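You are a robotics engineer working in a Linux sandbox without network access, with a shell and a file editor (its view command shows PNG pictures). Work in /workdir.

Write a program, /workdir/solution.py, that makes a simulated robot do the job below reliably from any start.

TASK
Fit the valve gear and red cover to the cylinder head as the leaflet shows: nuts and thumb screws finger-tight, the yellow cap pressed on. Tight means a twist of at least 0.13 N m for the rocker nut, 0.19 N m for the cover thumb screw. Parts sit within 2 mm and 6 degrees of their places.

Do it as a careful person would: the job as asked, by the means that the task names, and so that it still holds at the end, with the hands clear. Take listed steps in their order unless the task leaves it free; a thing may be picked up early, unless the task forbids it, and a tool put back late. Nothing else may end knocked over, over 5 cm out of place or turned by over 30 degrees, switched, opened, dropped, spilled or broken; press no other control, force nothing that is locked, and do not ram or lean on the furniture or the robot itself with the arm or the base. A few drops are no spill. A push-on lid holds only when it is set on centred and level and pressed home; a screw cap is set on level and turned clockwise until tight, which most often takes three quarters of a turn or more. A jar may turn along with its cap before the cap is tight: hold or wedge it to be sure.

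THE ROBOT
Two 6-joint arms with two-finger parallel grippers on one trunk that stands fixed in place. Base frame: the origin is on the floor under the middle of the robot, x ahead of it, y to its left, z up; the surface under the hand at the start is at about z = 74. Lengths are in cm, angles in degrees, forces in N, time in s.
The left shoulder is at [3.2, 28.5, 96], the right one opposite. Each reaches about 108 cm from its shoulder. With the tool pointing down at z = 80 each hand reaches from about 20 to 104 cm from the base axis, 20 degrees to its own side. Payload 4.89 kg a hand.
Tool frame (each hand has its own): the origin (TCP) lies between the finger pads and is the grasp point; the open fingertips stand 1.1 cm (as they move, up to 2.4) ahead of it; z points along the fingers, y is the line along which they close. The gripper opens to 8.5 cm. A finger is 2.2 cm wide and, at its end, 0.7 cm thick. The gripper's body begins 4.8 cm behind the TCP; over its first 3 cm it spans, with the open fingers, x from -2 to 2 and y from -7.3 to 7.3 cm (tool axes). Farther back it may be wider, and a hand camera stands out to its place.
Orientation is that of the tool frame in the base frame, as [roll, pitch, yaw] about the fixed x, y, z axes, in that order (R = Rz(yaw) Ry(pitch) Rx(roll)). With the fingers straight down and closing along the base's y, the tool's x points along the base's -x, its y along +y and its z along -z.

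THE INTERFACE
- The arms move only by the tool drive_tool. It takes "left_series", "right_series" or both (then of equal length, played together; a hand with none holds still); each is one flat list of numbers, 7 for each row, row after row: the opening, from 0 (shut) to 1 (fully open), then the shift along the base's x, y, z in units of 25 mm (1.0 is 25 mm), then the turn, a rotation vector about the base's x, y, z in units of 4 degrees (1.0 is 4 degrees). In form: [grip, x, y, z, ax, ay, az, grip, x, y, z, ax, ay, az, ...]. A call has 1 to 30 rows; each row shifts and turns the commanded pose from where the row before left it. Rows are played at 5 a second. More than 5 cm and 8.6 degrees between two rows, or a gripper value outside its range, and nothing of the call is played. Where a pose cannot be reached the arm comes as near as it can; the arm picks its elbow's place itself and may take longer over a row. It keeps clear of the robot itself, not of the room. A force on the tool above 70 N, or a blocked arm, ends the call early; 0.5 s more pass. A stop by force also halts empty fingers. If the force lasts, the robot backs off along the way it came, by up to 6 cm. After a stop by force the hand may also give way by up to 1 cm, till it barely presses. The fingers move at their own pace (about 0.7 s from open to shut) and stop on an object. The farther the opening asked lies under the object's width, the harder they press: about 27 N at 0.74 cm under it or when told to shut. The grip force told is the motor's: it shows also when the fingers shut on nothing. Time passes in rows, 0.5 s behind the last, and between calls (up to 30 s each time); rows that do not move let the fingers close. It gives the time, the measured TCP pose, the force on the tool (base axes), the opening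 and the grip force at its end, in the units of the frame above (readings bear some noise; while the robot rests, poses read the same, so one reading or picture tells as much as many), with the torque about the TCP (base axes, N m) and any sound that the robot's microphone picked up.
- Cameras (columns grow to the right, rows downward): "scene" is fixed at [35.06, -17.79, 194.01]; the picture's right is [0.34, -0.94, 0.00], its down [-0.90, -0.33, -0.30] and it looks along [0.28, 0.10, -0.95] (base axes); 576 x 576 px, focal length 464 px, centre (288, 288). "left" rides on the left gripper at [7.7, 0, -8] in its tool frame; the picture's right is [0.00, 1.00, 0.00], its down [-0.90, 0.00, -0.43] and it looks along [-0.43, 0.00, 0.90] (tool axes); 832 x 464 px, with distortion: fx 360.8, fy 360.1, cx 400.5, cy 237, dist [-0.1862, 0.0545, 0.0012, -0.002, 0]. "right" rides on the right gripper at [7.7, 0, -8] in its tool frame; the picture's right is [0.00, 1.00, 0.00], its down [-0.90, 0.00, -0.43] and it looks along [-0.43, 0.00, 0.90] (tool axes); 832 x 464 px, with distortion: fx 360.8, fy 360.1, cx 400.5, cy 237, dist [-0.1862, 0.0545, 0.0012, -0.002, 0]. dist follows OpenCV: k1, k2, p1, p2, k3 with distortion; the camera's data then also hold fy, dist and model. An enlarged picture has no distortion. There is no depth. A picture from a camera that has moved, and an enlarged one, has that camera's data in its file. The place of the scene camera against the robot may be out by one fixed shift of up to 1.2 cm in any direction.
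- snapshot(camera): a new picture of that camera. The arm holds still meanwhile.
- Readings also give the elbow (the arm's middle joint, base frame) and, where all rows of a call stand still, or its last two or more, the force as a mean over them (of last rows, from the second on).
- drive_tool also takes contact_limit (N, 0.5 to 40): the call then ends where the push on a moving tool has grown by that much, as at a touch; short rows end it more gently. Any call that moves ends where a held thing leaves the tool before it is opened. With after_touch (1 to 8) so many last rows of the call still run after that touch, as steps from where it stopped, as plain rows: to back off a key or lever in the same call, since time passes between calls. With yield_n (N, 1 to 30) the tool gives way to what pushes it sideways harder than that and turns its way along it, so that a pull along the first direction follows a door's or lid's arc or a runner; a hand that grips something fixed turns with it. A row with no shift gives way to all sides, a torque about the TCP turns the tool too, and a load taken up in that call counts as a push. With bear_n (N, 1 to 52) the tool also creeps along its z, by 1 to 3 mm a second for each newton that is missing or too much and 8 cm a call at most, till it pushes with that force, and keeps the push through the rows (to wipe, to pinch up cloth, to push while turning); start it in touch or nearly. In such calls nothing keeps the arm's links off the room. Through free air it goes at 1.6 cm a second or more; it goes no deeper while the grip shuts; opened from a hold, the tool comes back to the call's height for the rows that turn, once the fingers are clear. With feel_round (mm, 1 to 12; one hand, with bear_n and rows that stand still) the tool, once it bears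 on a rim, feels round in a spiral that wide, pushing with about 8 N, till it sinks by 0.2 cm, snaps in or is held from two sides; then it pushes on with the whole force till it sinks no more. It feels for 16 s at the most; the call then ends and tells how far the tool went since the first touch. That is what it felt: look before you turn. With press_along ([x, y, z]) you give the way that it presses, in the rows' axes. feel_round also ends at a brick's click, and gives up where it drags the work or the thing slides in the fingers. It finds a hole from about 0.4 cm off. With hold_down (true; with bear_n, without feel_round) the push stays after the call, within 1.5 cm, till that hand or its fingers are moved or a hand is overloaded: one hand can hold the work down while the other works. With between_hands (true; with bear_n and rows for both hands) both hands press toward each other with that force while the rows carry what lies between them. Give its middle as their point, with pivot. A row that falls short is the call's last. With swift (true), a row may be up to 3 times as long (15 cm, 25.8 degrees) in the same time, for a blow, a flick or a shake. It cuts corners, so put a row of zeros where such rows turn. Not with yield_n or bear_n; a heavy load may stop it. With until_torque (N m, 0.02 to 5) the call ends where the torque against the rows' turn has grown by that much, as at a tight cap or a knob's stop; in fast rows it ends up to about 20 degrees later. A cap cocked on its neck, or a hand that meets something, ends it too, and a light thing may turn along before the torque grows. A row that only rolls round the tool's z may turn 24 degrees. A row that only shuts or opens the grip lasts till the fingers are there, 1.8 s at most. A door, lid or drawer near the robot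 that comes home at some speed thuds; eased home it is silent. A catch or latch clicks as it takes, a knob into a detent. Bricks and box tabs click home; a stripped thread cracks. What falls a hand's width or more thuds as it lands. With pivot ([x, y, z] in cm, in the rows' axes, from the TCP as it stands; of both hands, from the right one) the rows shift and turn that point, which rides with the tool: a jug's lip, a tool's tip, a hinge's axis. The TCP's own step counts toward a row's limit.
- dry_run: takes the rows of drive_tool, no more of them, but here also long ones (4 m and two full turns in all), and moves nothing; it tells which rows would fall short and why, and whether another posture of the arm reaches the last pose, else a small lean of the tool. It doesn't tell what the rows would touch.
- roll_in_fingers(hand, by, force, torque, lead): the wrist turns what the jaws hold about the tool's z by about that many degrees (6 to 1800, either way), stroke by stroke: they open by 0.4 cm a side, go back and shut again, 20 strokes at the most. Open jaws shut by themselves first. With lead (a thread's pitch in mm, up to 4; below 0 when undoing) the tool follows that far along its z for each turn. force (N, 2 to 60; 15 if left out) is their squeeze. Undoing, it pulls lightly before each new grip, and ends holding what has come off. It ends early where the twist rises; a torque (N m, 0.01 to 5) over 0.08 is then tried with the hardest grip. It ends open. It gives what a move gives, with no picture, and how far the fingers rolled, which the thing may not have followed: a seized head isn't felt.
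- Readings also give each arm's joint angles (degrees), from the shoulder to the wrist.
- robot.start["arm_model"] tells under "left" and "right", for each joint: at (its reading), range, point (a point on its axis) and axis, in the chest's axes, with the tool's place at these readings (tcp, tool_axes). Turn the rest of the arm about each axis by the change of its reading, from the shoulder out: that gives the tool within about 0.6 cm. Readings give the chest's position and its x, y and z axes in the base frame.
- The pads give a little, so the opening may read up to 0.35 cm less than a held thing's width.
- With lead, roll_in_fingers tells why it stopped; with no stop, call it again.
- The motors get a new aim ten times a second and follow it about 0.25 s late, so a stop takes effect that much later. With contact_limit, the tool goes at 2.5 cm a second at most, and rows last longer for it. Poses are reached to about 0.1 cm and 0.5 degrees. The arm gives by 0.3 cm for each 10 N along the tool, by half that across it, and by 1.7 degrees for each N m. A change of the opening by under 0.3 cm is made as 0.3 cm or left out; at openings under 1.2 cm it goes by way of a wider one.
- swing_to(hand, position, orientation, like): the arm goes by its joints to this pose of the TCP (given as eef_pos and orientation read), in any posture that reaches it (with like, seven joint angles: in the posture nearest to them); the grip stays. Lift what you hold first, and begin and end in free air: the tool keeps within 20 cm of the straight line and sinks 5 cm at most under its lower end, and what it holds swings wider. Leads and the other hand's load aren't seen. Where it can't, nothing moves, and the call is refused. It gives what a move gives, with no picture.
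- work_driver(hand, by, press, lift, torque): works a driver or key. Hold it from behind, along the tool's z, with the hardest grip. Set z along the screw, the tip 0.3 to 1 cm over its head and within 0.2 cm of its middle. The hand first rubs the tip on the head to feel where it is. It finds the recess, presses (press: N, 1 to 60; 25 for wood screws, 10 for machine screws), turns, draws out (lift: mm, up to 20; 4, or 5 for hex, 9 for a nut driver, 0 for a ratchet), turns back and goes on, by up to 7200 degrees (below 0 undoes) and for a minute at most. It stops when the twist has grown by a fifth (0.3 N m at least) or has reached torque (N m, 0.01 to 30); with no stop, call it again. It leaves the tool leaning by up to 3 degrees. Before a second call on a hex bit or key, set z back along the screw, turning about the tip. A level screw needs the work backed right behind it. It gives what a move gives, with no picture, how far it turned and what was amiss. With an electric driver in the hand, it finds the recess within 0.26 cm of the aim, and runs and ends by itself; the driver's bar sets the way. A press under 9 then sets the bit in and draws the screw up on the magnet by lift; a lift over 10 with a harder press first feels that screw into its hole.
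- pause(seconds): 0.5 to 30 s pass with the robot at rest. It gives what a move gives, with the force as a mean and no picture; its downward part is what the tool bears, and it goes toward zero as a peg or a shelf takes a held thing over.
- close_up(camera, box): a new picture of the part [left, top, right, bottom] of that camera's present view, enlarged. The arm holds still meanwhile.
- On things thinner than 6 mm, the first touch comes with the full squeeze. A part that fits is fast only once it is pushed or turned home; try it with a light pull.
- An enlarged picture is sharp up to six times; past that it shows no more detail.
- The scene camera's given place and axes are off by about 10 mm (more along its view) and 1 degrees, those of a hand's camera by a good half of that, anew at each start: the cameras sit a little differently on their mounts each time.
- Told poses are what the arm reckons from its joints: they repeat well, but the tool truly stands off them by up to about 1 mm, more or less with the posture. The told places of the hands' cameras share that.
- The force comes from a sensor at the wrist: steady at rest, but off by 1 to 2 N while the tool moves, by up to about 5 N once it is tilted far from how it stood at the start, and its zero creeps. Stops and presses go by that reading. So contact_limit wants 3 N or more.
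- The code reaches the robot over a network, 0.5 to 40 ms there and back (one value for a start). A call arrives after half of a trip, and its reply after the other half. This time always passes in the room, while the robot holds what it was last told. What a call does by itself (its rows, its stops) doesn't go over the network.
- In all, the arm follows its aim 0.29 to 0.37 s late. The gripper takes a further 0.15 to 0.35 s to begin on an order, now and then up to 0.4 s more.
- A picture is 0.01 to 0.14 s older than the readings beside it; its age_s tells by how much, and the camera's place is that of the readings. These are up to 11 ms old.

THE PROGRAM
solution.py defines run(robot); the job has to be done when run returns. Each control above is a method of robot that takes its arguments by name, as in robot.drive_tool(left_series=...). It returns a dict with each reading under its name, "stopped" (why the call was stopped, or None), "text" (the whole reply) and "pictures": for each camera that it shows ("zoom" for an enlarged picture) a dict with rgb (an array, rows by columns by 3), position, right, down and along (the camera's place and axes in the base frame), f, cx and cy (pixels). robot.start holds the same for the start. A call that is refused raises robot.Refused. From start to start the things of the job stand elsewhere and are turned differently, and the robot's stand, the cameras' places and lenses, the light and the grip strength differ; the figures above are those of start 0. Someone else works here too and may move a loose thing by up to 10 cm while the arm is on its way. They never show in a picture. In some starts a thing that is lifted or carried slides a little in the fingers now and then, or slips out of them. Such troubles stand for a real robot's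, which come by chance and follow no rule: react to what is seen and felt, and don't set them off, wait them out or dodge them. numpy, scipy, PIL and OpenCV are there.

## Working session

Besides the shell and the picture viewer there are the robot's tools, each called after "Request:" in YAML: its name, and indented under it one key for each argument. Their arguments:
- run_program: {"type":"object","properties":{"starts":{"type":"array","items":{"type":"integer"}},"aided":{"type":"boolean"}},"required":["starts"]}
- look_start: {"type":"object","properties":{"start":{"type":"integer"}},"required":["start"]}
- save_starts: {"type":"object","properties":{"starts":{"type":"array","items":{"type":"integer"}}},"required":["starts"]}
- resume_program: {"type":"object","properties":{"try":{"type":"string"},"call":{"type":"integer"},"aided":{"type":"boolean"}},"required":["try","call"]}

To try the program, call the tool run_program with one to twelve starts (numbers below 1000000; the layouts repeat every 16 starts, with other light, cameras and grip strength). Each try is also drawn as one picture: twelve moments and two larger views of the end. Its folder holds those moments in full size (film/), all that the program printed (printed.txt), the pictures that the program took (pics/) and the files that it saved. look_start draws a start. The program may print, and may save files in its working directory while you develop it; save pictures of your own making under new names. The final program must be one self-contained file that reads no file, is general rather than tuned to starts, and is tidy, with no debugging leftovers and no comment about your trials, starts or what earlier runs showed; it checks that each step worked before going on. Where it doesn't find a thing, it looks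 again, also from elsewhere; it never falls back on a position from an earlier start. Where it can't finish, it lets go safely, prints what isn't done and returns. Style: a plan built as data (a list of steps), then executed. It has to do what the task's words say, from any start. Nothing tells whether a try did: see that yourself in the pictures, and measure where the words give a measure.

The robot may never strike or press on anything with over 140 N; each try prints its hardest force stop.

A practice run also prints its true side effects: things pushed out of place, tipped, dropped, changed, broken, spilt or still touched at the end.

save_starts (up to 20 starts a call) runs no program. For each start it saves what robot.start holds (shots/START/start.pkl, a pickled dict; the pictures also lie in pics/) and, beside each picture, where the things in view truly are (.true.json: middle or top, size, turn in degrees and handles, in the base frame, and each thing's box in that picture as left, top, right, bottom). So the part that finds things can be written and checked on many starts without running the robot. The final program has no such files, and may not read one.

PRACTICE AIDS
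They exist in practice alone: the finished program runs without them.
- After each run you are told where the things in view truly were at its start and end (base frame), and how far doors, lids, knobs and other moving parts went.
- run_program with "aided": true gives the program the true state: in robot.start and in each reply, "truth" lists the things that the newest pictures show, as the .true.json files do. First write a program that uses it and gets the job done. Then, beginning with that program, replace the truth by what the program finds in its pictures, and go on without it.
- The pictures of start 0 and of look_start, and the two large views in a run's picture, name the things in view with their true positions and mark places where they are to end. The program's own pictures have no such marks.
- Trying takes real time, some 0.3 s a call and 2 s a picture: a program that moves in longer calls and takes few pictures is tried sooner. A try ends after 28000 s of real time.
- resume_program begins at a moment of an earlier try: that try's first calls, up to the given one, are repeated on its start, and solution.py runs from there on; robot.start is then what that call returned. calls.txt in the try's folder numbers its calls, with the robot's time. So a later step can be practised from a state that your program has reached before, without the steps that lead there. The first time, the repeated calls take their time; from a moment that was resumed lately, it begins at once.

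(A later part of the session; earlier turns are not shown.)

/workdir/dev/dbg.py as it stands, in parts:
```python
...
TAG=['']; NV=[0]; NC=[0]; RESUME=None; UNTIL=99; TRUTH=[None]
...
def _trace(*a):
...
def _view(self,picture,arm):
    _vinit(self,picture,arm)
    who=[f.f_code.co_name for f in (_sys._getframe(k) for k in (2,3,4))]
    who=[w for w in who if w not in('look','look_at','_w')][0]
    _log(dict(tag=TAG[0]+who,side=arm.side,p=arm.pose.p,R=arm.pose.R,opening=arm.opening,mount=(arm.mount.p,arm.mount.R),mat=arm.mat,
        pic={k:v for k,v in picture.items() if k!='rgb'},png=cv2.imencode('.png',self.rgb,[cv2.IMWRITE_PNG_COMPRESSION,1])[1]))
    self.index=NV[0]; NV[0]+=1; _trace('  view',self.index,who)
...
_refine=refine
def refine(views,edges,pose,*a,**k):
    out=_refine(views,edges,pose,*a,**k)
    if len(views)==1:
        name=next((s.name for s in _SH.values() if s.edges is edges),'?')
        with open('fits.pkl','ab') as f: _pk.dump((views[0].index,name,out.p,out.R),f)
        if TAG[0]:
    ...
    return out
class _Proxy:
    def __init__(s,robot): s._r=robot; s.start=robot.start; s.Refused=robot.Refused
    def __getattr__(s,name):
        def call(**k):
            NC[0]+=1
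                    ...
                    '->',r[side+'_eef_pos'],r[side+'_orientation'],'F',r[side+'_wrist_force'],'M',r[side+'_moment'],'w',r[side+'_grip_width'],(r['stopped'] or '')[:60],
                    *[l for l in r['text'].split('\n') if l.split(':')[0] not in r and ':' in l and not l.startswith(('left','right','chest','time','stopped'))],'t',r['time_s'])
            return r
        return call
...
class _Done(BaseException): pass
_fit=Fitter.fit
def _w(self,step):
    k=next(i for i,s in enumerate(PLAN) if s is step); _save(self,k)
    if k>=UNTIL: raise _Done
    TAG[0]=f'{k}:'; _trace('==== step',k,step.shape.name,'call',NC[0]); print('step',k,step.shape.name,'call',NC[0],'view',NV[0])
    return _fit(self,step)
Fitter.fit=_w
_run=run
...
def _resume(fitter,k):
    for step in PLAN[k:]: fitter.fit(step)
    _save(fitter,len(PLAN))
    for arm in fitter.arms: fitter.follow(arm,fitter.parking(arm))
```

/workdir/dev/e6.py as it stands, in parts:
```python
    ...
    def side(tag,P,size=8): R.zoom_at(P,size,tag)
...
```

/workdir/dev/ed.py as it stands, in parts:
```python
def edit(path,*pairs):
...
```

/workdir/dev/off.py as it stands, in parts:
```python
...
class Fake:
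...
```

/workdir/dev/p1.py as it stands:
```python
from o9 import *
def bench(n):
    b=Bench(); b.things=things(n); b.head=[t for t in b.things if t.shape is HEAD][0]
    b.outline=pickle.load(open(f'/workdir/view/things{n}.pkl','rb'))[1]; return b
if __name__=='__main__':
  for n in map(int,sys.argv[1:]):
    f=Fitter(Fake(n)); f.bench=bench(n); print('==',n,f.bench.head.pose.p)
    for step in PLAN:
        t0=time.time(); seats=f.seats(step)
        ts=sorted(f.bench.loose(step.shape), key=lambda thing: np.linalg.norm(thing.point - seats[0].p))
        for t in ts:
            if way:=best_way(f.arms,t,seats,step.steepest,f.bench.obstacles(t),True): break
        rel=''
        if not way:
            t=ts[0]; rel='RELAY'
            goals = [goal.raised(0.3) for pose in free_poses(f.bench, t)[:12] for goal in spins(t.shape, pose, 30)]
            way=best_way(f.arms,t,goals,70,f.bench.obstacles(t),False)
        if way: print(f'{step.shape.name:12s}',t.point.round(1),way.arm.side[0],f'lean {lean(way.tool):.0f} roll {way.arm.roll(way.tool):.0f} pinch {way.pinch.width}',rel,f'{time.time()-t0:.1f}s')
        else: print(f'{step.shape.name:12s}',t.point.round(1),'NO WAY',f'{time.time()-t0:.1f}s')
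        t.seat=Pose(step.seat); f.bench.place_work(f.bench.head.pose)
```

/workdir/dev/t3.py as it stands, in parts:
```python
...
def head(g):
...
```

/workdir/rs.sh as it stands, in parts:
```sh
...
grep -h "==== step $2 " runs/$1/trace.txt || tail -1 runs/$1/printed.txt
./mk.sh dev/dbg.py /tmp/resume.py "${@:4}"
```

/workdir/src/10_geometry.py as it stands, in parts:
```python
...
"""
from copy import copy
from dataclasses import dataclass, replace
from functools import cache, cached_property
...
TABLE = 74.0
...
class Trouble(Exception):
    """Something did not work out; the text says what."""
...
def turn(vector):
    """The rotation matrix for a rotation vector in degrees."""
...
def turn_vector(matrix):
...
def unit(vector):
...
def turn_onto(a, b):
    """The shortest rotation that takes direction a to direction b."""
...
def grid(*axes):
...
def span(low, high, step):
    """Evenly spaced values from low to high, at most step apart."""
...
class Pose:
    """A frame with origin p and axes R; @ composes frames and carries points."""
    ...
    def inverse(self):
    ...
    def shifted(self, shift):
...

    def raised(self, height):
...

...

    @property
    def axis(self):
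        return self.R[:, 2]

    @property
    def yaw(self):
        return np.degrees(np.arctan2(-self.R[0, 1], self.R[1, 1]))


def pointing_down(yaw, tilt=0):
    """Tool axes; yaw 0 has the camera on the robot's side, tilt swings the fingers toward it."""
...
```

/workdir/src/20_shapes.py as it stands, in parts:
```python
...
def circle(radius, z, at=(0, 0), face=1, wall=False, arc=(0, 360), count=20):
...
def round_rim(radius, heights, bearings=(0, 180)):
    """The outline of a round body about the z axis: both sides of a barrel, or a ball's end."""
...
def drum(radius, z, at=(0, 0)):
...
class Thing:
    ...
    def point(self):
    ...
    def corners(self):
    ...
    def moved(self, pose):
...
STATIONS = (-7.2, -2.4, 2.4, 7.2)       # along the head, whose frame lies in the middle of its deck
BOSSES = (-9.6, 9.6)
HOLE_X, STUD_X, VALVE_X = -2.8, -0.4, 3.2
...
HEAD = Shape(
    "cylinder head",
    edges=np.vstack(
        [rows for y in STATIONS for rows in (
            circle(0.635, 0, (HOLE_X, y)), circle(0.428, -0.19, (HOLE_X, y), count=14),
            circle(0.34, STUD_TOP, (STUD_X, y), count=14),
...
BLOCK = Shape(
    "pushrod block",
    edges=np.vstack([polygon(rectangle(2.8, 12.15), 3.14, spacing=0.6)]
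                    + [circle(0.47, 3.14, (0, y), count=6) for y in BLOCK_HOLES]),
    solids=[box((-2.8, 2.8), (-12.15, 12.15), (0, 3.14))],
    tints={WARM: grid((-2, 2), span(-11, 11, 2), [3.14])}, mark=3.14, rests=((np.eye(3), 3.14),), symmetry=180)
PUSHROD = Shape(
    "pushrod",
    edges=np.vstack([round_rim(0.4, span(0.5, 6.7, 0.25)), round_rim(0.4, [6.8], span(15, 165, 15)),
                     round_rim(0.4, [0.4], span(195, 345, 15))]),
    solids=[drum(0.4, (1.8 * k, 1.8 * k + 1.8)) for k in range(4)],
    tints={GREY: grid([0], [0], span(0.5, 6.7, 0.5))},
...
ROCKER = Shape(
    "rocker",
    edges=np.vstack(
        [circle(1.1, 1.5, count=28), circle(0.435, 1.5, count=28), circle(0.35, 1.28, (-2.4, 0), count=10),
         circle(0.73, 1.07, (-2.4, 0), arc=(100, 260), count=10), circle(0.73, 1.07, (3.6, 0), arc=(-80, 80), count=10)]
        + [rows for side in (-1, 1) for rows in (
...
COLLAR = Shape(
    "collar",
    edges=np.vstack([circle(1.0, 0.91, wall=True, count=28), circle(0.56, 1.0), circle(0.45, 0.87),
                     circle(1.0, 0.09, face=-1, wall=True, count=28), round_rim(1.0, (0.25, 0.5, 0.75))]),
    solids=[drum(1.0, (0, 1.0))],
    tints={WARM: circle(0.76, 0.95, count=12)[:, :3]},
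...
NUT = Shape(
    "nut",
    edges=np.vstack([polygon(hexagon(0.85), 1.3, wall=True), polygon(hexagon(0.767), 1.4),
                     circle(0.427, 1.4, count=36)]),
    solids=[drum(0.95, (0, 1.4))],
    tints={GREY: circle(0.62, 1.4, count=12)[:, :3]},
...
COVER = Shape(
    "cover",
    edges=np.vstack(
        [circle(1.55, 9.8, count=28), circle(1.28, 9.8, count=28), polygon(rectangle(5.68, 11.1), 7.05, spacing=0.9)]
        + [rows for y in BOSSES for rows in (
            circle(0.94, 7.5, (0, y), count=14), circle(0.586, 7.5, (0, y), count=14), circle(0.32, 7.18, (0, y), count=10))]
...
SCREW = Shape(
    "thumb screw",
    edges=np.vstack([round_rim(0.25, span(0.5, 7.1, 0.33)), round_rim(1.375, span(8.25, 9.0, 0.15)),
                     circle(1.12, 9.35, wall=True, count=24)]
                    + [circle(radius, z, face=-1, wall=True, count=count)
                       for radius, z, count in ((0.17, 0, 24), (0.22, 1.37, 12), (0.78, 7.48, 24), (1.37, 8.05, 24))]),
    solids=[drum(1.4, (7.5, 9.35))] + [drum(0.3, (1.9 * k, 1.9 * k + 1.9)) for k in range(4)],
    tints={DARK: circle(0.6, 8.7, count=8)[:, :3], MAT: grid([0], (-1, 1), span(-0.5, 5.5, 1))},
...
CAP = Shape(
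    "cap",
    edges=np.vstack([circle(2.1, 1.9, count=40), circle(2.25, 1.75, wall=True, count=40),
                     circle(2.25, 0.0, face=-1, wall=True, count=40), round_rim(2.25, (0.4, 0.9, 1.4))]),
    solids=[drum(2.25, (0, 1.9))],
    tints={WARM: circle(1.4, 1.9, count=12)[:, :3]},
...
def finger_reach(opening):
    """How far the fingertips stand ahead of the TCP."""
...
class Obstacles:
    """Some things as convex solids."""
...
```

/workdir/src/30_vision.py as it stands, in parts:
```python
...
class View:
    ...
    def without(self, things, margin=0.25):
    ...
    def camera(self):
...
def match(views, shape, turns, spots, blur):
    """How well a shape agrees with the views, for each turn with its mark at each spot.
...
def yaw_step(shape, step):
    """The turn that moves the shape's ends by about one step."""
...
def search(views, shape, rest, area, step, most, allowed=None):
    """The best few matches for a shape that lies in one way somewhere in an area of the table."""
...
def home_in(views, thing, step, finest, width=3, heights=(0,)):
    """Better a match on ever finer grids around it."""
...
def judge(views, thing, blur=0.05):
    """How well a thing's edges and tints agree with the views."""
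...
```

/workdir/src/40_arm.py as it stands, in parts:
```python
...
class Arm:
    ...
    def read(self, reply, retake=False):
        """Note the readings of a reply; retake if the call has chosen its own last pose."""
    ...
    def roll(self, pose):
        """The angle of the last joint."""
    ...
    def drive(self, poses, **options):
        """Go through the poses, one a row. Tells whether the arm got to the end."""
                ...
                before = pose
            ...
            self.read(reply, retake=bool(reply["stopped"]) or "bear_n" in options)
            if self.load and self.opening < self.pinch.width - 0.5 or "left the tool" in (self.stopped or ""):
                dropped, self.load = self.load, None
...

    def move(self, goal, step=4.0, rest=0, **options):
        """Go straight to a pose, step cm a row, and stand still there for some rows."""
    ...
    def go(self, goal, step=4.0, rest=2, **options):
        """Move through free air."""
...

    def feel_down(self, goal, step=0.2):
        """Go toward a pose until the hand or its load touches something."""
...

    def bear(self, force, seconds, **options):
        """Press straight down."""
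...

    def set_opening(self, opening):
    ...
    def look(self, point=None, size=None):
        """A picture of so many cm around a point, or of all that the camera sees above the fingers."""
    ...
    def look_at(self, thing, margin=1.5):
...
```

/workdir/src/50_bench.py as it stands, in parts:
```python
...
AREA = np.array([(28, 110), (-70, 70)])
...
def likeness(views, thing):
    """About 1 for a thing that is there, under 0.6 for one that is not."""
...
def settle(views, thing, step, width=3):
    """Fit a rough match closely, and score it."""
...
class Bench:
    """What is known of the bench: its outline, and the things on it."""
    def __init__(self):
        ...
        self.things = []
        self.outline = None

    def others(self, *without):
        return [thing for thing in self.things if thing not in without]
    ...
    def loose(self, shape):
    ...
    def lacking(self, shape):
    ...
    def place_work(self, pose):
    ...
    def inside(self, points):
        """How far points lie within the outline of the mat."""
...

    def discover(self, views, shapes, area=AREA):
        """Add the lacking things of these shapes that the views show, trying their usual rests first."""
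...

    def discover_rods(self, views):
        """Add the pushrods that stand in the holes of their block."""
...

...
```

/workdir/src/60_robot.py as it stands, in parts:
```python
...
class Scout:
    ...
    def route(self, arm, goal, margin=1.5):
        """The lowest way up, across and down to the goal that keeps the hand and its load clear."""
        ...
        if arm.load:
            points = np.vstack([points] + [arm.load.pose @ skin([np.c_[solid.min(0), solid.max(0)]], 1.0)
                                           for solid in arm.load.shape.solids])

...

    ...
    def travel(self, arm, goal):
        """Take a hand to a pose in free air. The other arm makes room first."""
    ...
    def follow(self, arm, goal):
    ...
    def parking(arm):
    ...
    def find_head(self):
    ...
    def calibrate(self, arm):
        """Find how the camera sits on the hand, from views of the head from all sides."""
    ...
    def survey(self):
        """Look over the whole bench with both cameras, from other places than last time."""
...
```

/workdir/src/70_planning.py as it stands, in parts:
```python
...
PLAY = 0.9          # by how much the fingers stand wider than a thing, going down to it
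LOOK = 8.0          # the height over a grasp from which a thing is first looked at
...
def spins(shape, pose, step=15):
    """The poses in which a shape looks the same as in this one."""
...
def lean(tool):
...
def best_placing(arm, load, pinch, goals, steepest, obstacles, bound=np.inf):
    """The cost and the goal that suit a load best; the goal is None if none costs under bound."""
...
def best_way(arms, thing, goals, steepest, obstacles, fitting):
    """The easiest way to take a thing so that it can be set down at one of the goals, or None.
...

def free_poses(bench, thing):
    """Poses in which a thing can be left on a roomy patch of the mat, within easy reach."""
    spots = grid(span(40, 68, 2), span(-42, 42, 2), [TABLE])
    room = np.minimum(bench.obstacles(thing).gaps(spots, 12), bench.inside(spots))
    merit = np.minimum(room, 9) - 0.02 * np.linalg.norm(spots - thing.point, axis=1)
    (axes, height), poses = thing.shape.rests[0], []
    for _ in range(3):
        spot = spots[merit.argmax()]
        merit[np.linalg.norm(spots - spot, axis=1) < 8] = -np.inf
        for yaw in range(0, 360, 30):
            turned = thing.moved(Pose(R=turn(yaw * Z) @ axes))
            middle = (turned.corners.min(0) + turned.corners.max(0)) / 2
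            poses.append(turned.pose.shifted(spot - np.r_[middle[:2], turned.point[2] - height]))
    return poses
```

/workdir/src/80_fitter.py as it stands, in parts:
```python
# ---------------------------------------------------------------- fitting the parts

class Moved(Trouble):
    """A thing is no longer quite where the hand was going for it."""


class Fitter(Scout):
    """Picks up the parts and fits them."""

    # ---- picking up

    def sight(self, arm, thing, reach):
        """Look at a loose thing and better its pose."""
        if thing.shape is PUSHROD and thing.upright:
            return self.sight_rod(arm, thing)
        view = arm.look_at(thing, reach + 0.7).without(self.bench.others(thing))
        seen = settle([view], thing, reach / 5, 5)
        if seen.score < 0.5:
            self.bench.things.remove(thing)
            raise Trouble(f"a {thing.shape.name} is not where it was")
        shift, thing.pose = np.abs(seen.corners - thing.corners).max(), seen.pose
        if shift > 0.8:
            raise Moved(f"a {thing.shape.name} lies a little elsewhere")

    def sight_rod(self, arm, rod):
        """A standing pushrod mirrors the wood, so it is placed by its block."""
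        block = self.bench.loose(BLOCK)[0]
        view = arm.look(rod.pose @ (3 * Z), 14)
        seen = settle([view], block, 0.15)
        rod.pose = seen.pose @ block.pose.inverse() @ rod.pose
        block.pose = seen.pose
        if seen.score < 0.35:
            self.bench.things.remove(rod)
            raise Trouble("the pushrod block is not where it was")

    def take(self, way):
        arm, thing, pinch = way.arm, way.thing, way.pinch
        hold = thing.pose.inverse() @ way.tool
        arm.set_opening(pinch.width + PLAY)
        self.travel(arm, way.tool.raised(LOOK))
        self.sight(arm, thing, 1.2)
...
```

```bash
cd /workdir; python - <<'EOF'
import sys; sys.path.append('dev')
from ed import edit
edit('src/20_shapes.py',
(("    edges=np.vstack([round_rim(0.25, span(0.5, 7.1, 0.33))","    solids=[drum(1.4, (7.5"),'''    edges=np.vstack([round_rim(0.26, span(0.4, 7.2, 0.22)), round_rim(1.375, span(8.2, 9.05, 0.14)),
                     circle(1.15, 9.33, wall=True, count=22)]
                    + [circle(radius, z, face=-1, wall=True, count=count)
                       for radius, z, count in ((0.17, 0, 14), (0.22, 1.37, 6), (0.78, 7.48, 16), (1.37, 8.05, 22))]),
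'''),
("""    @property
    def solids(self):
        \"\"\"The corners of each""","""    @property
    def skin(self):
        \"\"\"Points all over the boxes round its pieces.\"\"\"
        return self.pose @ skin([np.c_[solid.min(0), solid.max(0)] for solid in self.shape.solids], 1.0)

    @property
    def solids(self):
        \"\"\"The corners of each"""))
edit('src/50_bench.py',
("        self.outline = None\n","        self.outline = None\n        self.doubted = []               # finds that did not bear a closer look, or could not be got at\n"),
(("    def discover(self","    def discover_rods"),'''    def discover(self, views, shapes):
        """Add the lacking things of these shapes that the views show, trying their usual rests first."""
        bare, guesses = [view.without(self.things) for view in views], []
        ranks = max(len(shape.rests) for shape in shapes)
        for rank in range(ranks):
            obstacles = self.obstacles()
            for shape in shapes:
                if self.lacking(shape) and rank < len(shape.rests):
                    step = np.clip(shape.radius / 18, 0.25, 0.9)
                    guesses += [settle(bare, guess, step / 2) for guess in search(
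                        bare, shape, shape.rests[rank], AREA, step, 2 * self.lacking(shape) + 3,
                        lambda spots: (self.inside(spots) > 0) & (obstacles.gaps(spots) > 0))]
            for guess in sorted(guesses, key=lambda thing: self.doubt(thing) - thing.score):
                sure = guess.score > (0.85 + self.doubt(guess) if rank < ranks - 1 else 0.62)
                if sure and self.lacking(guess.shape) and likeness(bare, guess) > 0.6:
                    self.things.append(guess)
                    bare = [view.without([guess]) for view in bare]

    def doubt(self, thing):
        return 0.3 * any(old.shape is thing.shape and np.linalg.norm(old.point - thing.point) < 2 for old in self.doubted)

'''))
edit('src/60_robot.py',
("""            points = np.vstack([points] + [arm.load.pose @ skin([np.c_[solid.min(0), solid.max(0)]], 1.0)
                                           for solid in arm.load.shape.solids])""","            points = np.vstack([points, arm.load.skin])"))
edit('src/40_arm.py',
("self.opening < self.pinch.width - 0.5 or","self.opening < 0.55 * self.pinch.width or"),
("    def feel_down(self",'''    def trim(self, goal):
        """Take out what is left of the hand's distance from a pose."""
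        for _ in range(3):
            if np.abs(goal.p - self.pose.p)[:2].max() > 0.06 or np.linalg.norm(turn_vector(goal.R @ self.aim.R.T)) > 0.4:
                self.go(goal, 1.0)

    def feel_down(self'''))
edit('src/70_planning.py',
(("def free_poses(",None),'''def free_poses(bench, thing):
    """Poses in which a thing can be left on a roomy patch of the mat, within easy reach."""
    spots, obstacles = grid(span(40, 70, 2), span(-44, 44, 2), [TABLE]), bench.obstacles(thing)
    room = np.minimum(obstacles.gaps(spots, 16), bench.inside(spots))
    merit = np.minimum(room, 8 + 0.5 * thing.shape.radius) - 0.02 * np.linalg.norm(spots - thing.point, axis=1)
    (axes, height), poses = thing.shape.rests[0], []
    for _ in range(3):
        spot = spots[merit.argmax()]
        merit[np.linalg.norm(spots - spot, axis=1) < 8] = -np.inf
        for yaw in range(0, 360, 30):
            turned = thing.moved(Pose(R=turn(yaw * Z) @ axes))
            middle = (turned.corners.min(0) + turned.corners.max(0)) / 2
            left = turned.moved(turned.pose.shifted(spot - np.r_[middle[:2], turned.point[2] - height]))
            if min(obstacles.gaps(left.skin).min(), bench.inside(left.corners).min()) > 1:
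                poses.append(left.pose)
    return poses


'''))
open('src/80_fitter.py','w').write('''# ---------------------------------------------------------------- fitting the parts

class Moved(Trouble):
    """A thing is not quite where it should be, but it is known where it is."""


def sight_load(arm):
    """See how the load sits in the fingers, where it may have slid, twisted or swung."""
    held, view = arm.held, arm.look_at(arm.held, 1.0)
    shape, (across, closing, along) = held.shape, arm.pose.R.T
    slender, step = shape in (PUSHROD, SCREW), yaw_step(shape, 0.1)
    twists = step * np.arange(-12, 13) if shape in (ROCKER, COVER, SCREW) else [0]
    moves = np.array(list(product(twists, step * np.arange(-12, 13) if slender else [0])))
    turns = [turn(twist * along + swing * closing) @ held.pose.R for twist, swing in moves]
    slides = span(-0.6, 0.6, 0.1)
    spots = held.point + slides[:, None] * across
    shifts = np.hypot(np.linalg.norm([axes[:, 2] - held.pose.axis if slender else axes[:, 1] - held.pose.R[:, 1]
                                      for axes in turns], axis=1)[:, None] * shape.radius, slides)
    scores = match([view], shape, turns, spots, 0.08)[0] - 0.15 * np.sqrt(shifts)
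    k, j = np.unravel_index(scores.argmax(), scores.shape)
    held = held.moved(Pose(spots[j] - shape.mark * turns[k][:, 2], turns[k]))
    ray = unit(held.point - view.camera.p)
    spread = (0.1, 0.1, 0.02, *[2 if slender else 0.7] * 3)
    held = refine([view], held, spread, (0.15, 0.1, 0.06), turn_onto(Z, ray))
    arm.load = held.moved(arm.pose.inverse() @ held.pose)


class Fitter(Scout):
    """Picks up the parts and fits them."""

    # ---- picking up

    def sight(self, arm, thing, reach, views):
        """Look at a loose thing once more, and better its pose."""
        if thing.shape is PUSHROD and thing.upright:
            return self.sight_rod(arm, thing)
        views.append(arm.look_at(thing, reach + 0.7).without(self.bench.others(thing)))
        seen = settle(views[-1:], thing, reach / 5, 5)
        if seen.score < 0.5:
            self.bench.doubted.append(thing)
            raise Trouble(f"a {thing.shape.name} is not where it was")
        shift = np.abs(seen.corners - thing.corners).max()
        thing.pose = (seen if thing.upright or shift > 0.8 else settle(views, seen, 0)).pose
        if shift > 0.8:
            raise Moved(f"a {thing.shape.name} lies a little elsewhere")

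    def sight_rod(self, arm, rod):
        """A standing pushrod mirrors the wood, so it is placed by its block."""
        block = self.bench.loose(BLOCK)[0]
        seen = settle([arm.look(rod.pose @ (3 * Z), 14)], block, 0.15)
        if seen.score < 0.35:
            raise Trouble("the pushrod block is not where it was")
        rod.pose = seen.pose @ block.pose.inverse() @ rod.pose
        block.pose = seen.pose

    def take(self, way):
        arm, thing, pinch, views = way.arm, way.thing, way.pinch, []
        hold = thing.pose.inverse() @ way.tool
        arm.set_opening(pinch.width + PLAY)
        self.travel(arm, way.tool.raised(LOOK))
        self.sight(arm, thing, 1.2, views)
        arm.go((thing.pose @ hold).raised(2.5), 0.5, contact_limit=8)
        self.sight(arm, thing, 0.5, views)
        tool = thing.pose @ hold
        arm.trim(tool.raised(2.5))
        if arm.feel_down(tool.p[2], 0.3) and arm.pose.p[2] > tool.p[2] + 0.25:
            raise Trouble(f"the fingers touched something on their way to a {thing.shape.name}")
        arm.drive([arm.aim])
        self.sight(arm, thing, 0.3, views)
        arm.set_opening(0)
        if abs(arm.opening - pinch.width) > 0.35:
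            arm.set_opening(max(arm.opening, pinch.width) + PLAY)
            raise Trouble(f"the fingers did not close on the {thing.shape.name}")
        self.bench.things.remove(thing)
        load = arm.pose.inverse() @ thing.pose
        load = load.turned(hold.R.T @ load.R.T, load @ (pinch.height * Z))
        arm.load, arm.pinch = thing.moved(load.shifted(-(load @ (pinch.height * Z)) * Y)), pinch
        arm.go(arm.aim.raised(4), 1.5)
        sight_load(arm)

    # ---- setting down

    def let_go(self, arm):
        """Open the fingers and lift them off the load; gives the thing as it was left."""
        thing, arm.load = arm.held, None
        self.bench.things.append(thing)
        arm.set_opening(arm.opening + PLAY)
        arm.go(arm.aim.raised(5), 1.5)
        return thing

    def places_aside(self, thing):
        return [goal.raised(0.3) for pose in free_poses(self.bench, thing) for goal in spins(thing.shape, pose, 30)]

    def set_aside(self, arm):
        """Put the load down on a free patch of the mat."""
        goal = best_placing(arm, arm.load.pose, arm.pinch, self.places_aside(arm.held), 75, self.bench.obstacles())[1]
        if not goal:
            raise Trouble(f"there is no room to put the {arm.load.shape.name} down")
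        self.travel(arm, (goal @ arm.load.pose.inverse()).raised(2.5))
        sight_load(arm)
        arm.feel_down(arm.pose.p[2] - 4)
        thing = self.let_go(arm)
        thing.pose = goal.raised(-0.3).shifted((thing.point - thing.moved(goal).point) * (1, 1, 0))

    def make_way(self, things):
        """Move one of the things to where it is easier to take, or else a part that lies beside them."""
        gaps = {other: Obstacles(things).gaps(other.skin, 8).min() for other in self.bench.others(*things)
                if other.shape in (SCREW, ROCKER, COLLAR, NUT, CAP) and not other.seat}
        for thing in things + sorted((other for other in gaps if gaps[other] < 6), key=gaps.get):
            if way := best_way(self.arms, thing, self.places_aside(thing), 70, self.bench.obstacles(thing), fitting=False):
                self.take(way)
                self.set_aside(way.arm)
                return True
        return False

    # ---- putting in place

    def sight_work(self, arm, point):
        """Better the pose of the head, as this camera sees it from here."""
        work = self.bench.work
        hiding = [thing for thing in self.bench.things if thing.seat and work.shape is HEAD]
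        view = arm.look(point, 16).without(hiding + ([arm.held] if arm.load else []), 0.15)
        seen = refine([view], work, (0.15, 0.15, 0, 0, 0, 0.3), (0.2, 0.1, 0.06, 0.04))
        if judge([view], seen, 0.1)[0] > 0.25:
            self.bench.place_work(seen.pose)

    def seats(self, step):
        return spins(step.shape, (self.bench.head.pose @ Pose(step.seat)).raised(step.proud))

    def line_up(self, arm, step):
        """Bring the load straight over its seat. Gives the tool's height with the load at rest there."""
        goal = best_placing(arm, arm.load.pose, arm.pinch, self.seats(step), step.steepest + 12, self.bench.obstacles())[1]
        if not goal:
            raise Trouble(f"the {step.shape.name} cannot be fitted as it is held")
        hover = step.entry - step.proud + 1.6
        self.travel(arm, (goal @ arm.load.pose.inverse()).raised(hover))
        for _ in range(3):
            sight_load(arm)
            self.sight_work(arm, goal.p + step.entry * Z)
            held = arm.held
            goal = min(self.seats(step), key=lambda seat: np.linalg.norm(turn_vector(seat.R @ held.pose.R.T)))
            if step.shape.symmetry < 90:
                goal = Pose(goal.p, turn_onto(held.pose.axis, Z) @ held.pose.R)
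            tool = goal @ arm.load.pose.inverse()
            arm.trim(tool.raised(hover))
            if np.abs(arm.held.corners - held.corners).max() < 0.35:
                break
        return tool.p[2]

    def insert(self, arm, step):
        """Lower the load until it rests where it should, feeling for the way in if it stands on a rim."""
        for _ in range(3):
            height = self.line_up(arm, step)
            hover = arm.aim
            arm.feel_down(height - 0.7)
            if arm.pose.p[2] > height + 0.25:
                arm.bear(8, 1, feel_round=3)
                arm.feel_down(height - 0.7)
            print('insert', round(arm.pose.p[2] - height, 2))
            if abs(arm.pose.p[2] - height) < 0.25 or step.shape is CAP:
                return
            arm.go(arm.aim.raised(hover.p[2] - arm.aim.p[2]), 0.5)
        raise Trouble(f"the {step.shape.name} does not go into its place")

    def inspect(self, arm, thing, step):
        """See that a part sits in its place, and note it as fitted."""
        others = self.bench.others(thing)
        thing.seat = Pose(step.seat)
        self.bench.place_work(self.bench.head.pose)
        view = arm.look_at(thing).without([other for other in others if thing.shape is not COVER], 0)
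        seen = refine([view], home_in([view], thing, 0.1, 0.06, 2), (0.1, 0.1, 0, 0, 0, 5), (0.15, 0.08))
        print('inspect', step.shape.name, seen.pose.p - thing.pose.p, round(seen.pose.yaw - thing.pose.yaw, 1), np.round(judge([view], seen, 0.1), 2))

    # ---- the ways to finish a part

    def leave(self, arm, step):
        self.inspect(arm, self.let_go(arm), step)

    def grip_from_above(self, arm, step):
        """Let go of a screw that stands in its hole, and come down round its knob."""
        pinch, thing = arm.pinch, self.let_go(arm)
        thing.pose = self.seats(step)[0]
        tool = Pose(thing.pose @ ((pinch.height + finger_reach(pinch.width) - 0.7) * Z), pointing_down(0))
        self.travel(arm, tool.raised(3))
        self.sight_work(arm, thing.point)
        arm.trim(Pose(np.r_[self.seats(step)[0].p[:2], tool.p[2] + 3], tool.R))
        arm.feel_down(tool.p[2], 0.3)
        return thing

    def tighten(self, arm, step):
        """Roll the part between the fingers until it is tight."""
        if lean(arm.pose) > 3:
            thing = self.grip_from_above(arm, step)
        else:
            thing, arm.load = arm.held, None
            self.bench.things.append(thing)
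        rolled, start = 0, arm.pose.p[2]
        for _ in range(6):
            reply = self.robot.roll_in_fingers(hand=arm.side, by=1800, force=15, torque=step.twist, lead=step.lead)
            arm.read(reply, retake=True)
            rolled += reply["fingers rolled"]
            if "twist" in (arm.stopped or ""):
                break
        print('rolled', rolled, round(arm.pose.p[2] - start, 2), arm.stopped)
        arm.asked = arm.opening
        arm.go(arm.aim.raised(5), 1.5)
        self.inspect(arm, thing, step)

    def press(self, arm, step):
        """Push the cap home."""
        print('cap touch', arm.held.pose.p - self.bench.work.pose.p)
        for force in (10, 20, 30):
            arm.bear(force, 2)
            arm.drive([arm.aim] * 2)
            print('cap pressed', force, arm.held.pose.p - self.bench.work.pose.p, arm.force, arm.stopped)
        thing = self.let_go(arm)
        self.inspect(arm, thing, step)
        arm.set_opening(0)
        arm.trim(Pose(self.seats(step)[0].p + 6.5 * Z, arm.aim.R))
        arm.feel_down(arm.pose.p[2] - 5)
        print('top', arm.pose.p - self.bench.work.pose.p)
        arm.bear(40, 3)
        arm.go(arm.aim.raised(2), 0.5)
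        arm.feel_down(arm.pose.p[2] - 5)
        print('top', arm.pose.p - self.bench.work.pose.p)
        arm.go(arm.aim.raised(5), 1.5)

    # ---- what a step of the plan does; each tells whether the step is done

    def fit(self, step):
        """Take one of the loose parts and fit it, or bring one to where it can be taken."""
        seats = self.seats(step)
        things = sorted(self.bench.loose(step.shape), key=lambda thing: np.linalg.norm(thing.point - seats[0].p))
        if not things:
            raise Trouble(f"no {step.shape.name} is in sight")
        for thing in things:
            if way := best_way(self.arms, thing, seats, step.steepest, self.bench.obstacles(thing), fitting=True):
                self.take(way)
                self.insert(way.arm, step)
                step.finish(self, way.arm, step)
                return True
        if not self.make_way(things):
            self.bench.doubted += things
            raise Trouble(f"there is no way to take a {step.shape.name}")
        return False

    def lay_ready(self, step):
        """Move those parts that the fitted cover would be in the way of."""
        cover = Thing(COVER, self.bench.head.pose)
        for thing in self.bench.loose(step.shape):
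            obstacles = Obstacles(self.bench.others(thing, *self.bench.loose(COVER)) + [cover])
            if not best_way(self.arms, thing, self.seats(step), step.steepest, obstacles, fitting=True) and self.make_way([thing]):
                return False
        return True

    def free_hands(self):
        """Get both hands empty and clear of the bench."""
        for arm in self.arms:
            if arm.pose.p[2] < 95:
                arm.move(arm.aim.raised(6), 1.5, rest=2)
            if arm.load:
                self.set_aside(arm)

    def carry_out(self, step):
        """Do a step; after any trouble, free the hands, look again and try anew."""
        trouble = None
        for _ in range(10):
            try:
                if trouble:
                    self.free_hands()
                    if not isinstance(trouble, Moved):
                        self.survey()
                trouble = None
                if step.do(self, step):
                    return
            except Trouble as error:
                print(f"Trying again: {error}.")
                trouble = error
        raise Trouble(f"the {step.shape.name} took too many tries")

    def withdraw(self):
        """Leave the hands empty and well clear; a load that finds no free patch is lowered where it is."""
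        for arm in self.arms:
            with suppress(Trouble):
                self.free_hands()
            with suppress(Trouble):
                if arm.load:
                    arm.feel_down(TABLE)
                    self.let_go(arm)
                self.follow(arm, self.parking(arm))


# ---------------------------------------------------------------- the plan

@dataclass
class Step:
    shape: Shape
    seat: tuple                 # where its foot ends, in the head's frame
    entry: float                # how far over the seat it comes to its hole or stud
    finish: Callable = Fitter.leave
    steepest: float = 2         # how far the tool may lean when it sets the part in
    proud: float = 0.0          # how far over the seat it rests until it is screwed or pressed home
    twist: float = 0.0
    lead: float = 0.0           # mm a turn
    do: Callable = Fitter.fit


CLOSING = (
    [Step(SCREW, (0, y, 0), 7.5, Fitter.tighten, steepest=65, proud=0.45, twist=0.28, lead=1.0) for y in BOSSES]
    + [Step(CAP, (0, 0, 8.3), 1.5, Fitter.press, proud=0.45)])
PLAN = (
    [Step(PUSHROD, (HOLE_X, y, -4.4), 4.4, steepest=55) for y in STATIONS]
    + [Step(ROCKER, (STUD_X, y, 2.5), 3.35) for y in STATIONS]
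    + [Step(COLLAR, (STUD_X, y, 4.0), 1.85) for y in STATIONS]
    + [Step(NUT, (STUD_X, y, 5.0), 0.85, Fitter.tighten, proud=0.72, twist=0.2, lead=1.25) for y in STATIONS]
    + [replace(step, do=Fitter.lay_ready) for step in CLOSING[1:]]
    + [Step(COVER, (0, 0, 0), 6.5)]
    + CLOSING)


def run(robot):
    fitter, steps = Fitter(robot), list(PLAN)
    try:
        fitter.find_head()
        for arm in fitter.arms:
            fitter.calibrate(arm)
        fitter.survey()
        while steps:
            fitter.carry_out(steps[0])
            steps.pop(0)
        print("All parts are fitted.")
    except (Trouble, robot.Refused) as trouble:
        print(f"Stopped: {trouble}. Not fitted: {', '.join(step.shape.name for step in steps if step.do is Fitter.fit)}.")
    fitter.withdraw()
''')
edit('src/10_geometry.py',("from copy import copy\n","from contextlib import suppress\nfrom copy import copy\n"))
edit('src/40_arm.py',(("    def feel_down(self","    def bear("),'''    def feel_down(self, height, step=0.2):
        """Lower the TCP toward a height; tells whether the hand or its load touched something."""
        return not self.move(self.aim.raised(height - self.aim.p[2]), step, contact_limit=5)

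'''))
edit('dev/dbg.py',
(("def refine(views,edges","class _Proxy"),'''def refine(views,thing,*a,**k):
    out=_refine(views,thing,*a,**k); name=thing.shape.name; P=out.pose
    if len(views)==1 or _sys._getframe(2).f_code.co_name=='sight':
        with open('fits.pkl','ab') as f: _pk.dump((views[-1].index,name,P.p,P.R),f)
        if TAG[0]:
            _trace('    fit',name,P.p,'yaw %.1f axis'%P.yaw,P.axis,'moved',P.p-thing.pose.p,'edges %.2f'%judge(views,out,.1)[0])
    return out
_sl=sight_load
def sight_load(arm):
    a=arm.load; _sl(arm); b=arm.load; d=np.abs(a.corners-b.corners).max()
    _trace('    load',b.point,'shift',b.point-a.point,'turn',turn_vector(b.pose.R@a.pose.R.T).round(1))
    if d>.25: print('  slide',a.shape.name,NV[0]-1,b.point-a.point,turn_vector(b.pose.R@a.pose.R.T).round(1))
'''),
("*[l for l in r['text'].split('\\n') if l.split(':')[0] not in r and ':' in l and not l.startswith(('left','right','chest','time','stopped'))]","*[l for l in r['text'].split('\\n') if ':' in l and not l.startswith(('left','right','chest','time','stopped'))]"),
("_fit=Fitter.fit\n","_fit=Fitter.carry_out\n"),("Fitter.fit=_w","Fitter.carry_out=_w"),("fitter.fit(step)","fitter.carry_out(step)"),
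("print('step',k,step.shape.name,'call',NC[0],'view',NV[0])","print(f'[{k} c{NC[0]} v{NV[0]}]',end=' ')"),
("    for arm in fitter.arms: fitter.follow(arm,fitter.parking(arm))","    fitter.withdraw()"),
("not in('look','look_at','_w')][0]","not in('look','look_at','_w')][0]"))
open('dev/p1.py','w').write('''from o9 import *
def bench(n):
    b=Bench(); b.things=things(n); b.head=[t for t in b.things if t.shape is HEAD][0]
    b.outline=pickle.load(open(f'/workdir/view/things{n}.pkl','rb'))[1]; return b
class Dry(Fitter):
    def take(s,way):
        s.way=way; t=way.thing; arm=way.arm; arm.aim=arm.pose=way.tool.raised(4); s.bench.things.remove(t)
        arm.load=t.moved(way.tool.inverse()@t.pose); arm.pinch=way.pinch; arm.opening=way.pinch.width; arm.asked=0
        s.msg=f'{t.shape.name:12s} {t.point.round(1)} {arm.side[0]} lean {lean(way.tool):.0f} roll {arm.roll(way.tool):.0f} pinch {way.pinch.width} at {arm.load.pose@(way.pinch.height*Z)}'
    def put(s,arm,goal,h):
        tool=goal@arm.load.pose.inverse(); st=s.route(arm,tool.raised(h)); t=arm.load.moved(goal); s.bench.things.append(t); arm.load=None
        s.msg+=f' -> lean {lean(tool):.0f} up {st[1].p[2]:.0f}'; return t
    def set_aside(s,arm):
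        goal=best_placing(arm,arm.load.pose,arm.pinch,s.places_aside(arm.held),75,s.bench.obstacles())[1]
        s.put(arm,goal.raised(-.3),2.8); print('RELAY',s.msg,goal.p.round(),f'{time.time()-s.t0:.1f}s')
    def insert(s,arm,step):
        goal=best_placing(arm,arm.load.pose,arm.pinch,s.seats(step),step.steepest+12,s.bench.obstacles())[1]
        t=s.put(arm,goal,step.entry-step.proud+1.6); t.seat=Pose(step.seat); s.bench.place_work(s.bench.head.pose)
        if lean(s.way.tool)>1 or time.time()-s.t0>4: print('     ',s.msg,f'{time.time()-s.t0:.1f}s')
if __name__=='__main__':
  for n in map(int,sys.argv[1:]):
    f=Dry(Fake(n)); f.bench=bench(n); print('==',n,f.bench.head.pose.p,flush=True)
    for step in PLAN:
        step=replace(step,finish=lambda *a:0)
        try:
            for k in range(4):
                f.t0=time.time()
                if step.do(f,step): break
            else: print('LOOP',step.shape.name)
        except Trouble as e:
            print('FAIL',e,[t.point.round(1) for t in f.bench.loose(step.shape)],f'{time.time()-f.t0:.1f}s')
            for a in f.arms: a.load=None
''')
EOF
./mk.sh; cd dev;  export OMP_NUM_THREADS=1 OPENBLAS_NUM_THREADS=1; (python o7.py 0 1 2 3 4 5 7 > /tmp/a.txt 2>&1 &  python o7.py 8 9 10 12 13 14 15 > /tmp/b.txt 2>&1; wait); cat /tmp/a.txt /tmp/b.txt | paste - - | awk '{print $1,$7,$8,$10,$11,$12,$13}'
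```

```text
ok
0 cker:107,104,101,93 crew:102,99 nut:103,100,100,100 36s err 0.17
1 cker:103,100,100,81 crew:97,96 nut:102,97,96,94 37s err 0.22
2 cker:97,94,88,84 crew:98,69 nut:106,103,101,95 70s err 0.15
3 cker:110,107,101,89 crew:126,85 nut:111,108,106,106 37s err 0.1
4 cker:107,107,101,99 crew:99,76 nut:106,104,101,100 61s err 0.11
5 cker:107,105,88,86 crew:98,83 nut:107,88,85,67 64s err 0.18
7 cker:107,100,99,91 crew:104,85 nut:109,107,102,96 64s err 0.15
8 cker:104,104,101,98 crew:97,64 nut:107,106,97,96 62s err 0.13
9 cker:100,97,93,91 crew:90,99 nut:100,94,93,83 40s err 0.11
10 cker:109,101,91,82 crew:91,84 nut:111,105,100,99 62s err 0.13
12 cker:109,104,100,94 crew:113,106 nut:106,106,105,103 34s err 0.11
13 cker:108,97,94,77 crew:95,94 nut:99,97,97,97 27s err 0.06
14 cker:102,96,95,89 crew:104,103 nut:109,108,104,104 31s err 0.17
15 cker:104,100,97,93 crew:97,81 nut:106,100,100,99 56s err 0.16
```

```bash
cd /workdir/dev && export OMP_NUM_THREADS=1 OPENBLAS_NUM_THREADS=1; (python p1.py 0 1 2 3 4 5 7 > /tmp/a.txt 2>&1 &  python p1.py 8 9 10 12 13 14 15 > /tmp/b.txt 2>&1; wait); cat /tmp/a.txt /tmp/b.txt | tr -s ' '
```

```text
== 0 [66.95 -8.02 79.81]
RELAY nut [ 76.9 -14.4 74.8] r lean 16 roll -1 pinch 1.7 at [-0.35 0. 2.01] -> lean 16 up 85 [ 70. -32. 74.] 0.5s
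RELAY thumb screw [59.1 5.2 75.4] r lean 0 roll -22 pinch 0.55 at [-0. -0. 1.69] -> lean 1 up 91 [ 63. -34. 75.] 1.6s
 thumb screw [ 71.9 -34. 75.4] r lean 40 roll 3 pinch 2.7 at [-0. 0. 1.69] -> lean 42 up 99 0.2s
FAIL there is no way to take a thumb screw [array([82.9, 18.5, 75.4])] 0.6s
== 1 [62.02 -7.99 79.73]
 thumb screw [53. 15. 75.5] r lean 40 roll 149 pinch 2.7 at [ 0. -0. 1.69] -> lean 42 up 101 0.5s
 thumb screw [45.2 19.1 75.4] l lean 40 roll 39 pinch 2.7 at [-0. 0. 1.69] -> lean 41 up 99 0.4s
== 2 [67.03 2.03 79.83]
RELAY thumb screw [71.9 20.7 75.4] l lean 0 roll -15 pinch 0.55 at [0. 0. 1.69] -> lean 1 up 81 [57. 30. 75.] 1.0s
 thumb screw [49. 6.9 75.5] l lean 40 roll -144 pinch 2.7 at [0. 0. 1.69] -> lean 43 up 101 0.5s
 thumb screw [65.9 30. 75.4] l lean 40 roll -1 pinch 2.7 at [-0. 0. 1.69] -> lean 42 up 99 0.2s
== 3 [56.98 -3.02 79.8 ]
RELAY thumb screw [37.2 21. 75.4] l lean 0 roll -35 pinch 2.7 at [-0. -0. 1.13] -> lean 11 up 81 [44. 5. 75.] 0.7s
 thumb screw [36.8 9.5 75.4] r lean 40 roll 87 pinch 2.7 at [ 0. -0. 1.69] -> lean 42 up 99 0.3s
 thumb screw [45. 30.3 75.4] l lean 40 roll -17 pinch 2.7 at [-0. -0. 1.69] -> lean 41 up 99 0.4s
== 4 [62.03 7.02 79.82]
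 thumb screw [46.7 21.2 75.4] l lean 40 roll 45 pinch 2.7 at [-0. 0. 1.69] -> lean 41 up 99 0.4s
FAIL there is no way to take a thumb screw [array([100.5, -53.8, 82.1])] 0.5s
== 5 [56.98 -8. 79.73]
RELAY thumb screw [66.8 -9.7 75.5] r lean 30 roll 73 pinch 0.55 at [ 0.9 -0. 2.07] -> lean 0 up 89 [ 46. -35. 75.] 2.3s
 thumb screw [ 53.2 -30.5 75.4] r lean 24 roll 25 pinch 2.7 at [-0. 0. 1.51] -> lean 58 up 98 0.3s
 thumb screw [58. 21.4 75.4] l lean 40 roll 109 pinch 2.7 at [-0. -0. 1.69] -> lean 41 up 99 0.4s
== 7 [57.01 -8. 79.78]
RELAY rocker [81.1 19.1 74.8] l lean 16 roll 51 pinch 2.4 at [0. 0. 2.04] -> lean 16 up 83 [53. 30. 74.] 0.2s
RELAY thumb screw [66.9 -9.1 75.4] r lean 30 roll 79 pinch 0.55 at [-0. 0. 2.12] -> lean 1 up 87 [ 51. -36. 75.] 2.6s
 thumb screw [ 59.9 -36. 75.4] r lean 40 roll 5 pinch 2.7 at [ 0. -0. 1.69] -> lean 42 up 99 0.3s
 thumb screw [107.8 -69.2 81.4] r lean 40 roll 2 pinch 2.7 at [0. 0. 1.69] -> lean 5 up 99 0.2s
== 8 [66.98 -2.99 79.82]
 thumb screw [56.4 35.4 75.5] l lean 40 roll -29 pinch 2.7 at [0. 0. 1.69] -> lean 42 up 103 1.0s
FAIL there is no way to take a thumb screw [array([61.3, -2.5, 81.4])] 9.4s
== 9 [67.06 1.96 79.82]
RELAY rocker [55.8 -4.6 74.8] r lean 40 roll 34 pinch 2.4 at [ 0.7 -0. 1.9] -> lean 40 up 83 [53. 0. 74.] 0.3s
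FAIL there is no way to take a thumb screw [array([75.9, 1.1, 75.4]), array([75.3, 0.6, 77.2])] 4.6s
FAIL there is no way to take a thumb screw [array([75.9, 1.1, 75.4]), array([75.3, 0.6, 77.2])] 4.3s
== 10 [71.99 -8.07 79.79]
RELAY thumb screw [92.9 25.6 75.4] l lean 8 roll -81 pinch 2.7 at [ 0. -0. 1.27] -> lean 8 up 83 [63. 28. 75.] 0.4s
FAIL there is no way to take a rocker [array([103.4, 21. , 74.8])] 0.1s
 thumb screw [54.1 28. 75.4] r lean 40 roll 132 pinch 2.7 at [-0. -0. 1.69] -> lean 42 up 101 0.5s
FAIL there is no way to take a thumb screw [array([64.6, 6.1, 75.4])] 2.1s
== 12 [71.99 -3.04 79.76]
RELAY nut [ 70.7 -33. 74.8] r lean 16 roll 33 pinch 1.7 at [ 0.35 -0. 2.01] -> lean 16 up 81 [ 58. -36. 74.] 0.8s
RELAY thumb screw [62.8 -6.8 75.4] l lean 30 roll -56 pinch 0.55 at [-0.9 -0. 2.22] -> lean 2 up 89 [65. 28. 75.] 2.2s
 thumb screw [73.9 28. 75.4] l lean 40 roll 0 pinch 2.7 at [-0. 0. 1.69] -> lean 42 up 103 0.3s
 thumb screw [56.1 35.9 75.4] l lean 40 roll 74 pinch 2.7 at [ 0. -0. 1.69] -> lean 40 up 99 0.3s
== 13 [67.08 -7.95 79.91]
RELAY thumb screw [78. -5.7 75.5] r lean 15 roll 50 pinch 0.55 at [ 0. -0. 1.81] -> lean 15 up 91 [ 61. -36. 75.] 1.3s
 thumb screw [ 52.1 -36. 75.4] r lean 32 roll -169 pinch 2.7 at [0. 0. 1.6] -> lean 50 up 99 0.2s
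 thumb screw [85.9 28.9 75.4] l lean 32 roll -135 pinch 2.7 at [-0. -0. 1.6] -> lean 50 up 99 0.1s
== 14 [61.96 -3. 79.76]
RELAY nut [ 72.2 -10.3 74.8] r lean 16 roll -37 pinch 1.7 at [-0.35 0. 2.01] -> lean 16 up 89 [ 52. -28. 74.] 1.1s
RELAY cap [71.2 -1.6 75.1] l lean 16 roll 21 pinch 4.5 at [-0. 0. 1.66] -> lean 16 up 91 [48. 20. 74.] 3.0s
 thumb screw [58.5 25.3 75.4] l lean 40 roll -152 pinch 2.7 at [0. 0. 1.69] -> lean 43 up 103 0.5s
 thumb screw [51.2 34.4 75.4] l lean 40 roll 1 pinch 2.7 at [-0. -0. 1.69] -> lean 43 up 99 0.3s
== 15 [ 61.94 -13.08 79.76]
 pushrod [73. 14. 80.8] r lean 8 roll 14 pinch 0.8 at [0. 0. 1.63] -> lean 8 up 95 1.9s
RELAY nut [ 52.5 -20.3 74.8] r lean 8 roll -22 pinch 1.7 at [0. 0. 1.97] -> lean 8 up 85 [ 48. -34. 74.] 0.6s
RELAY thumb screw [77.6 -6.2 75.5] r lean 8 roll -5 pinch 0.55 at [ 0. -0. 1.84] -> lean 7 up 91 [ 43. -34. 75.] 1.2s
 thumb screw [ 51.9 -34. 75.4] r lean 40 roll 4 pinch 2.7 at [-0. 0. 1.69] -> lean 42 up 99 0.3s
 thumb screw [49.3 22.2 75.4] l lean 40 roll -152 pinch 2.7 at [-0. 0. 1.69] -> lean 41 up 99 0.4s
```

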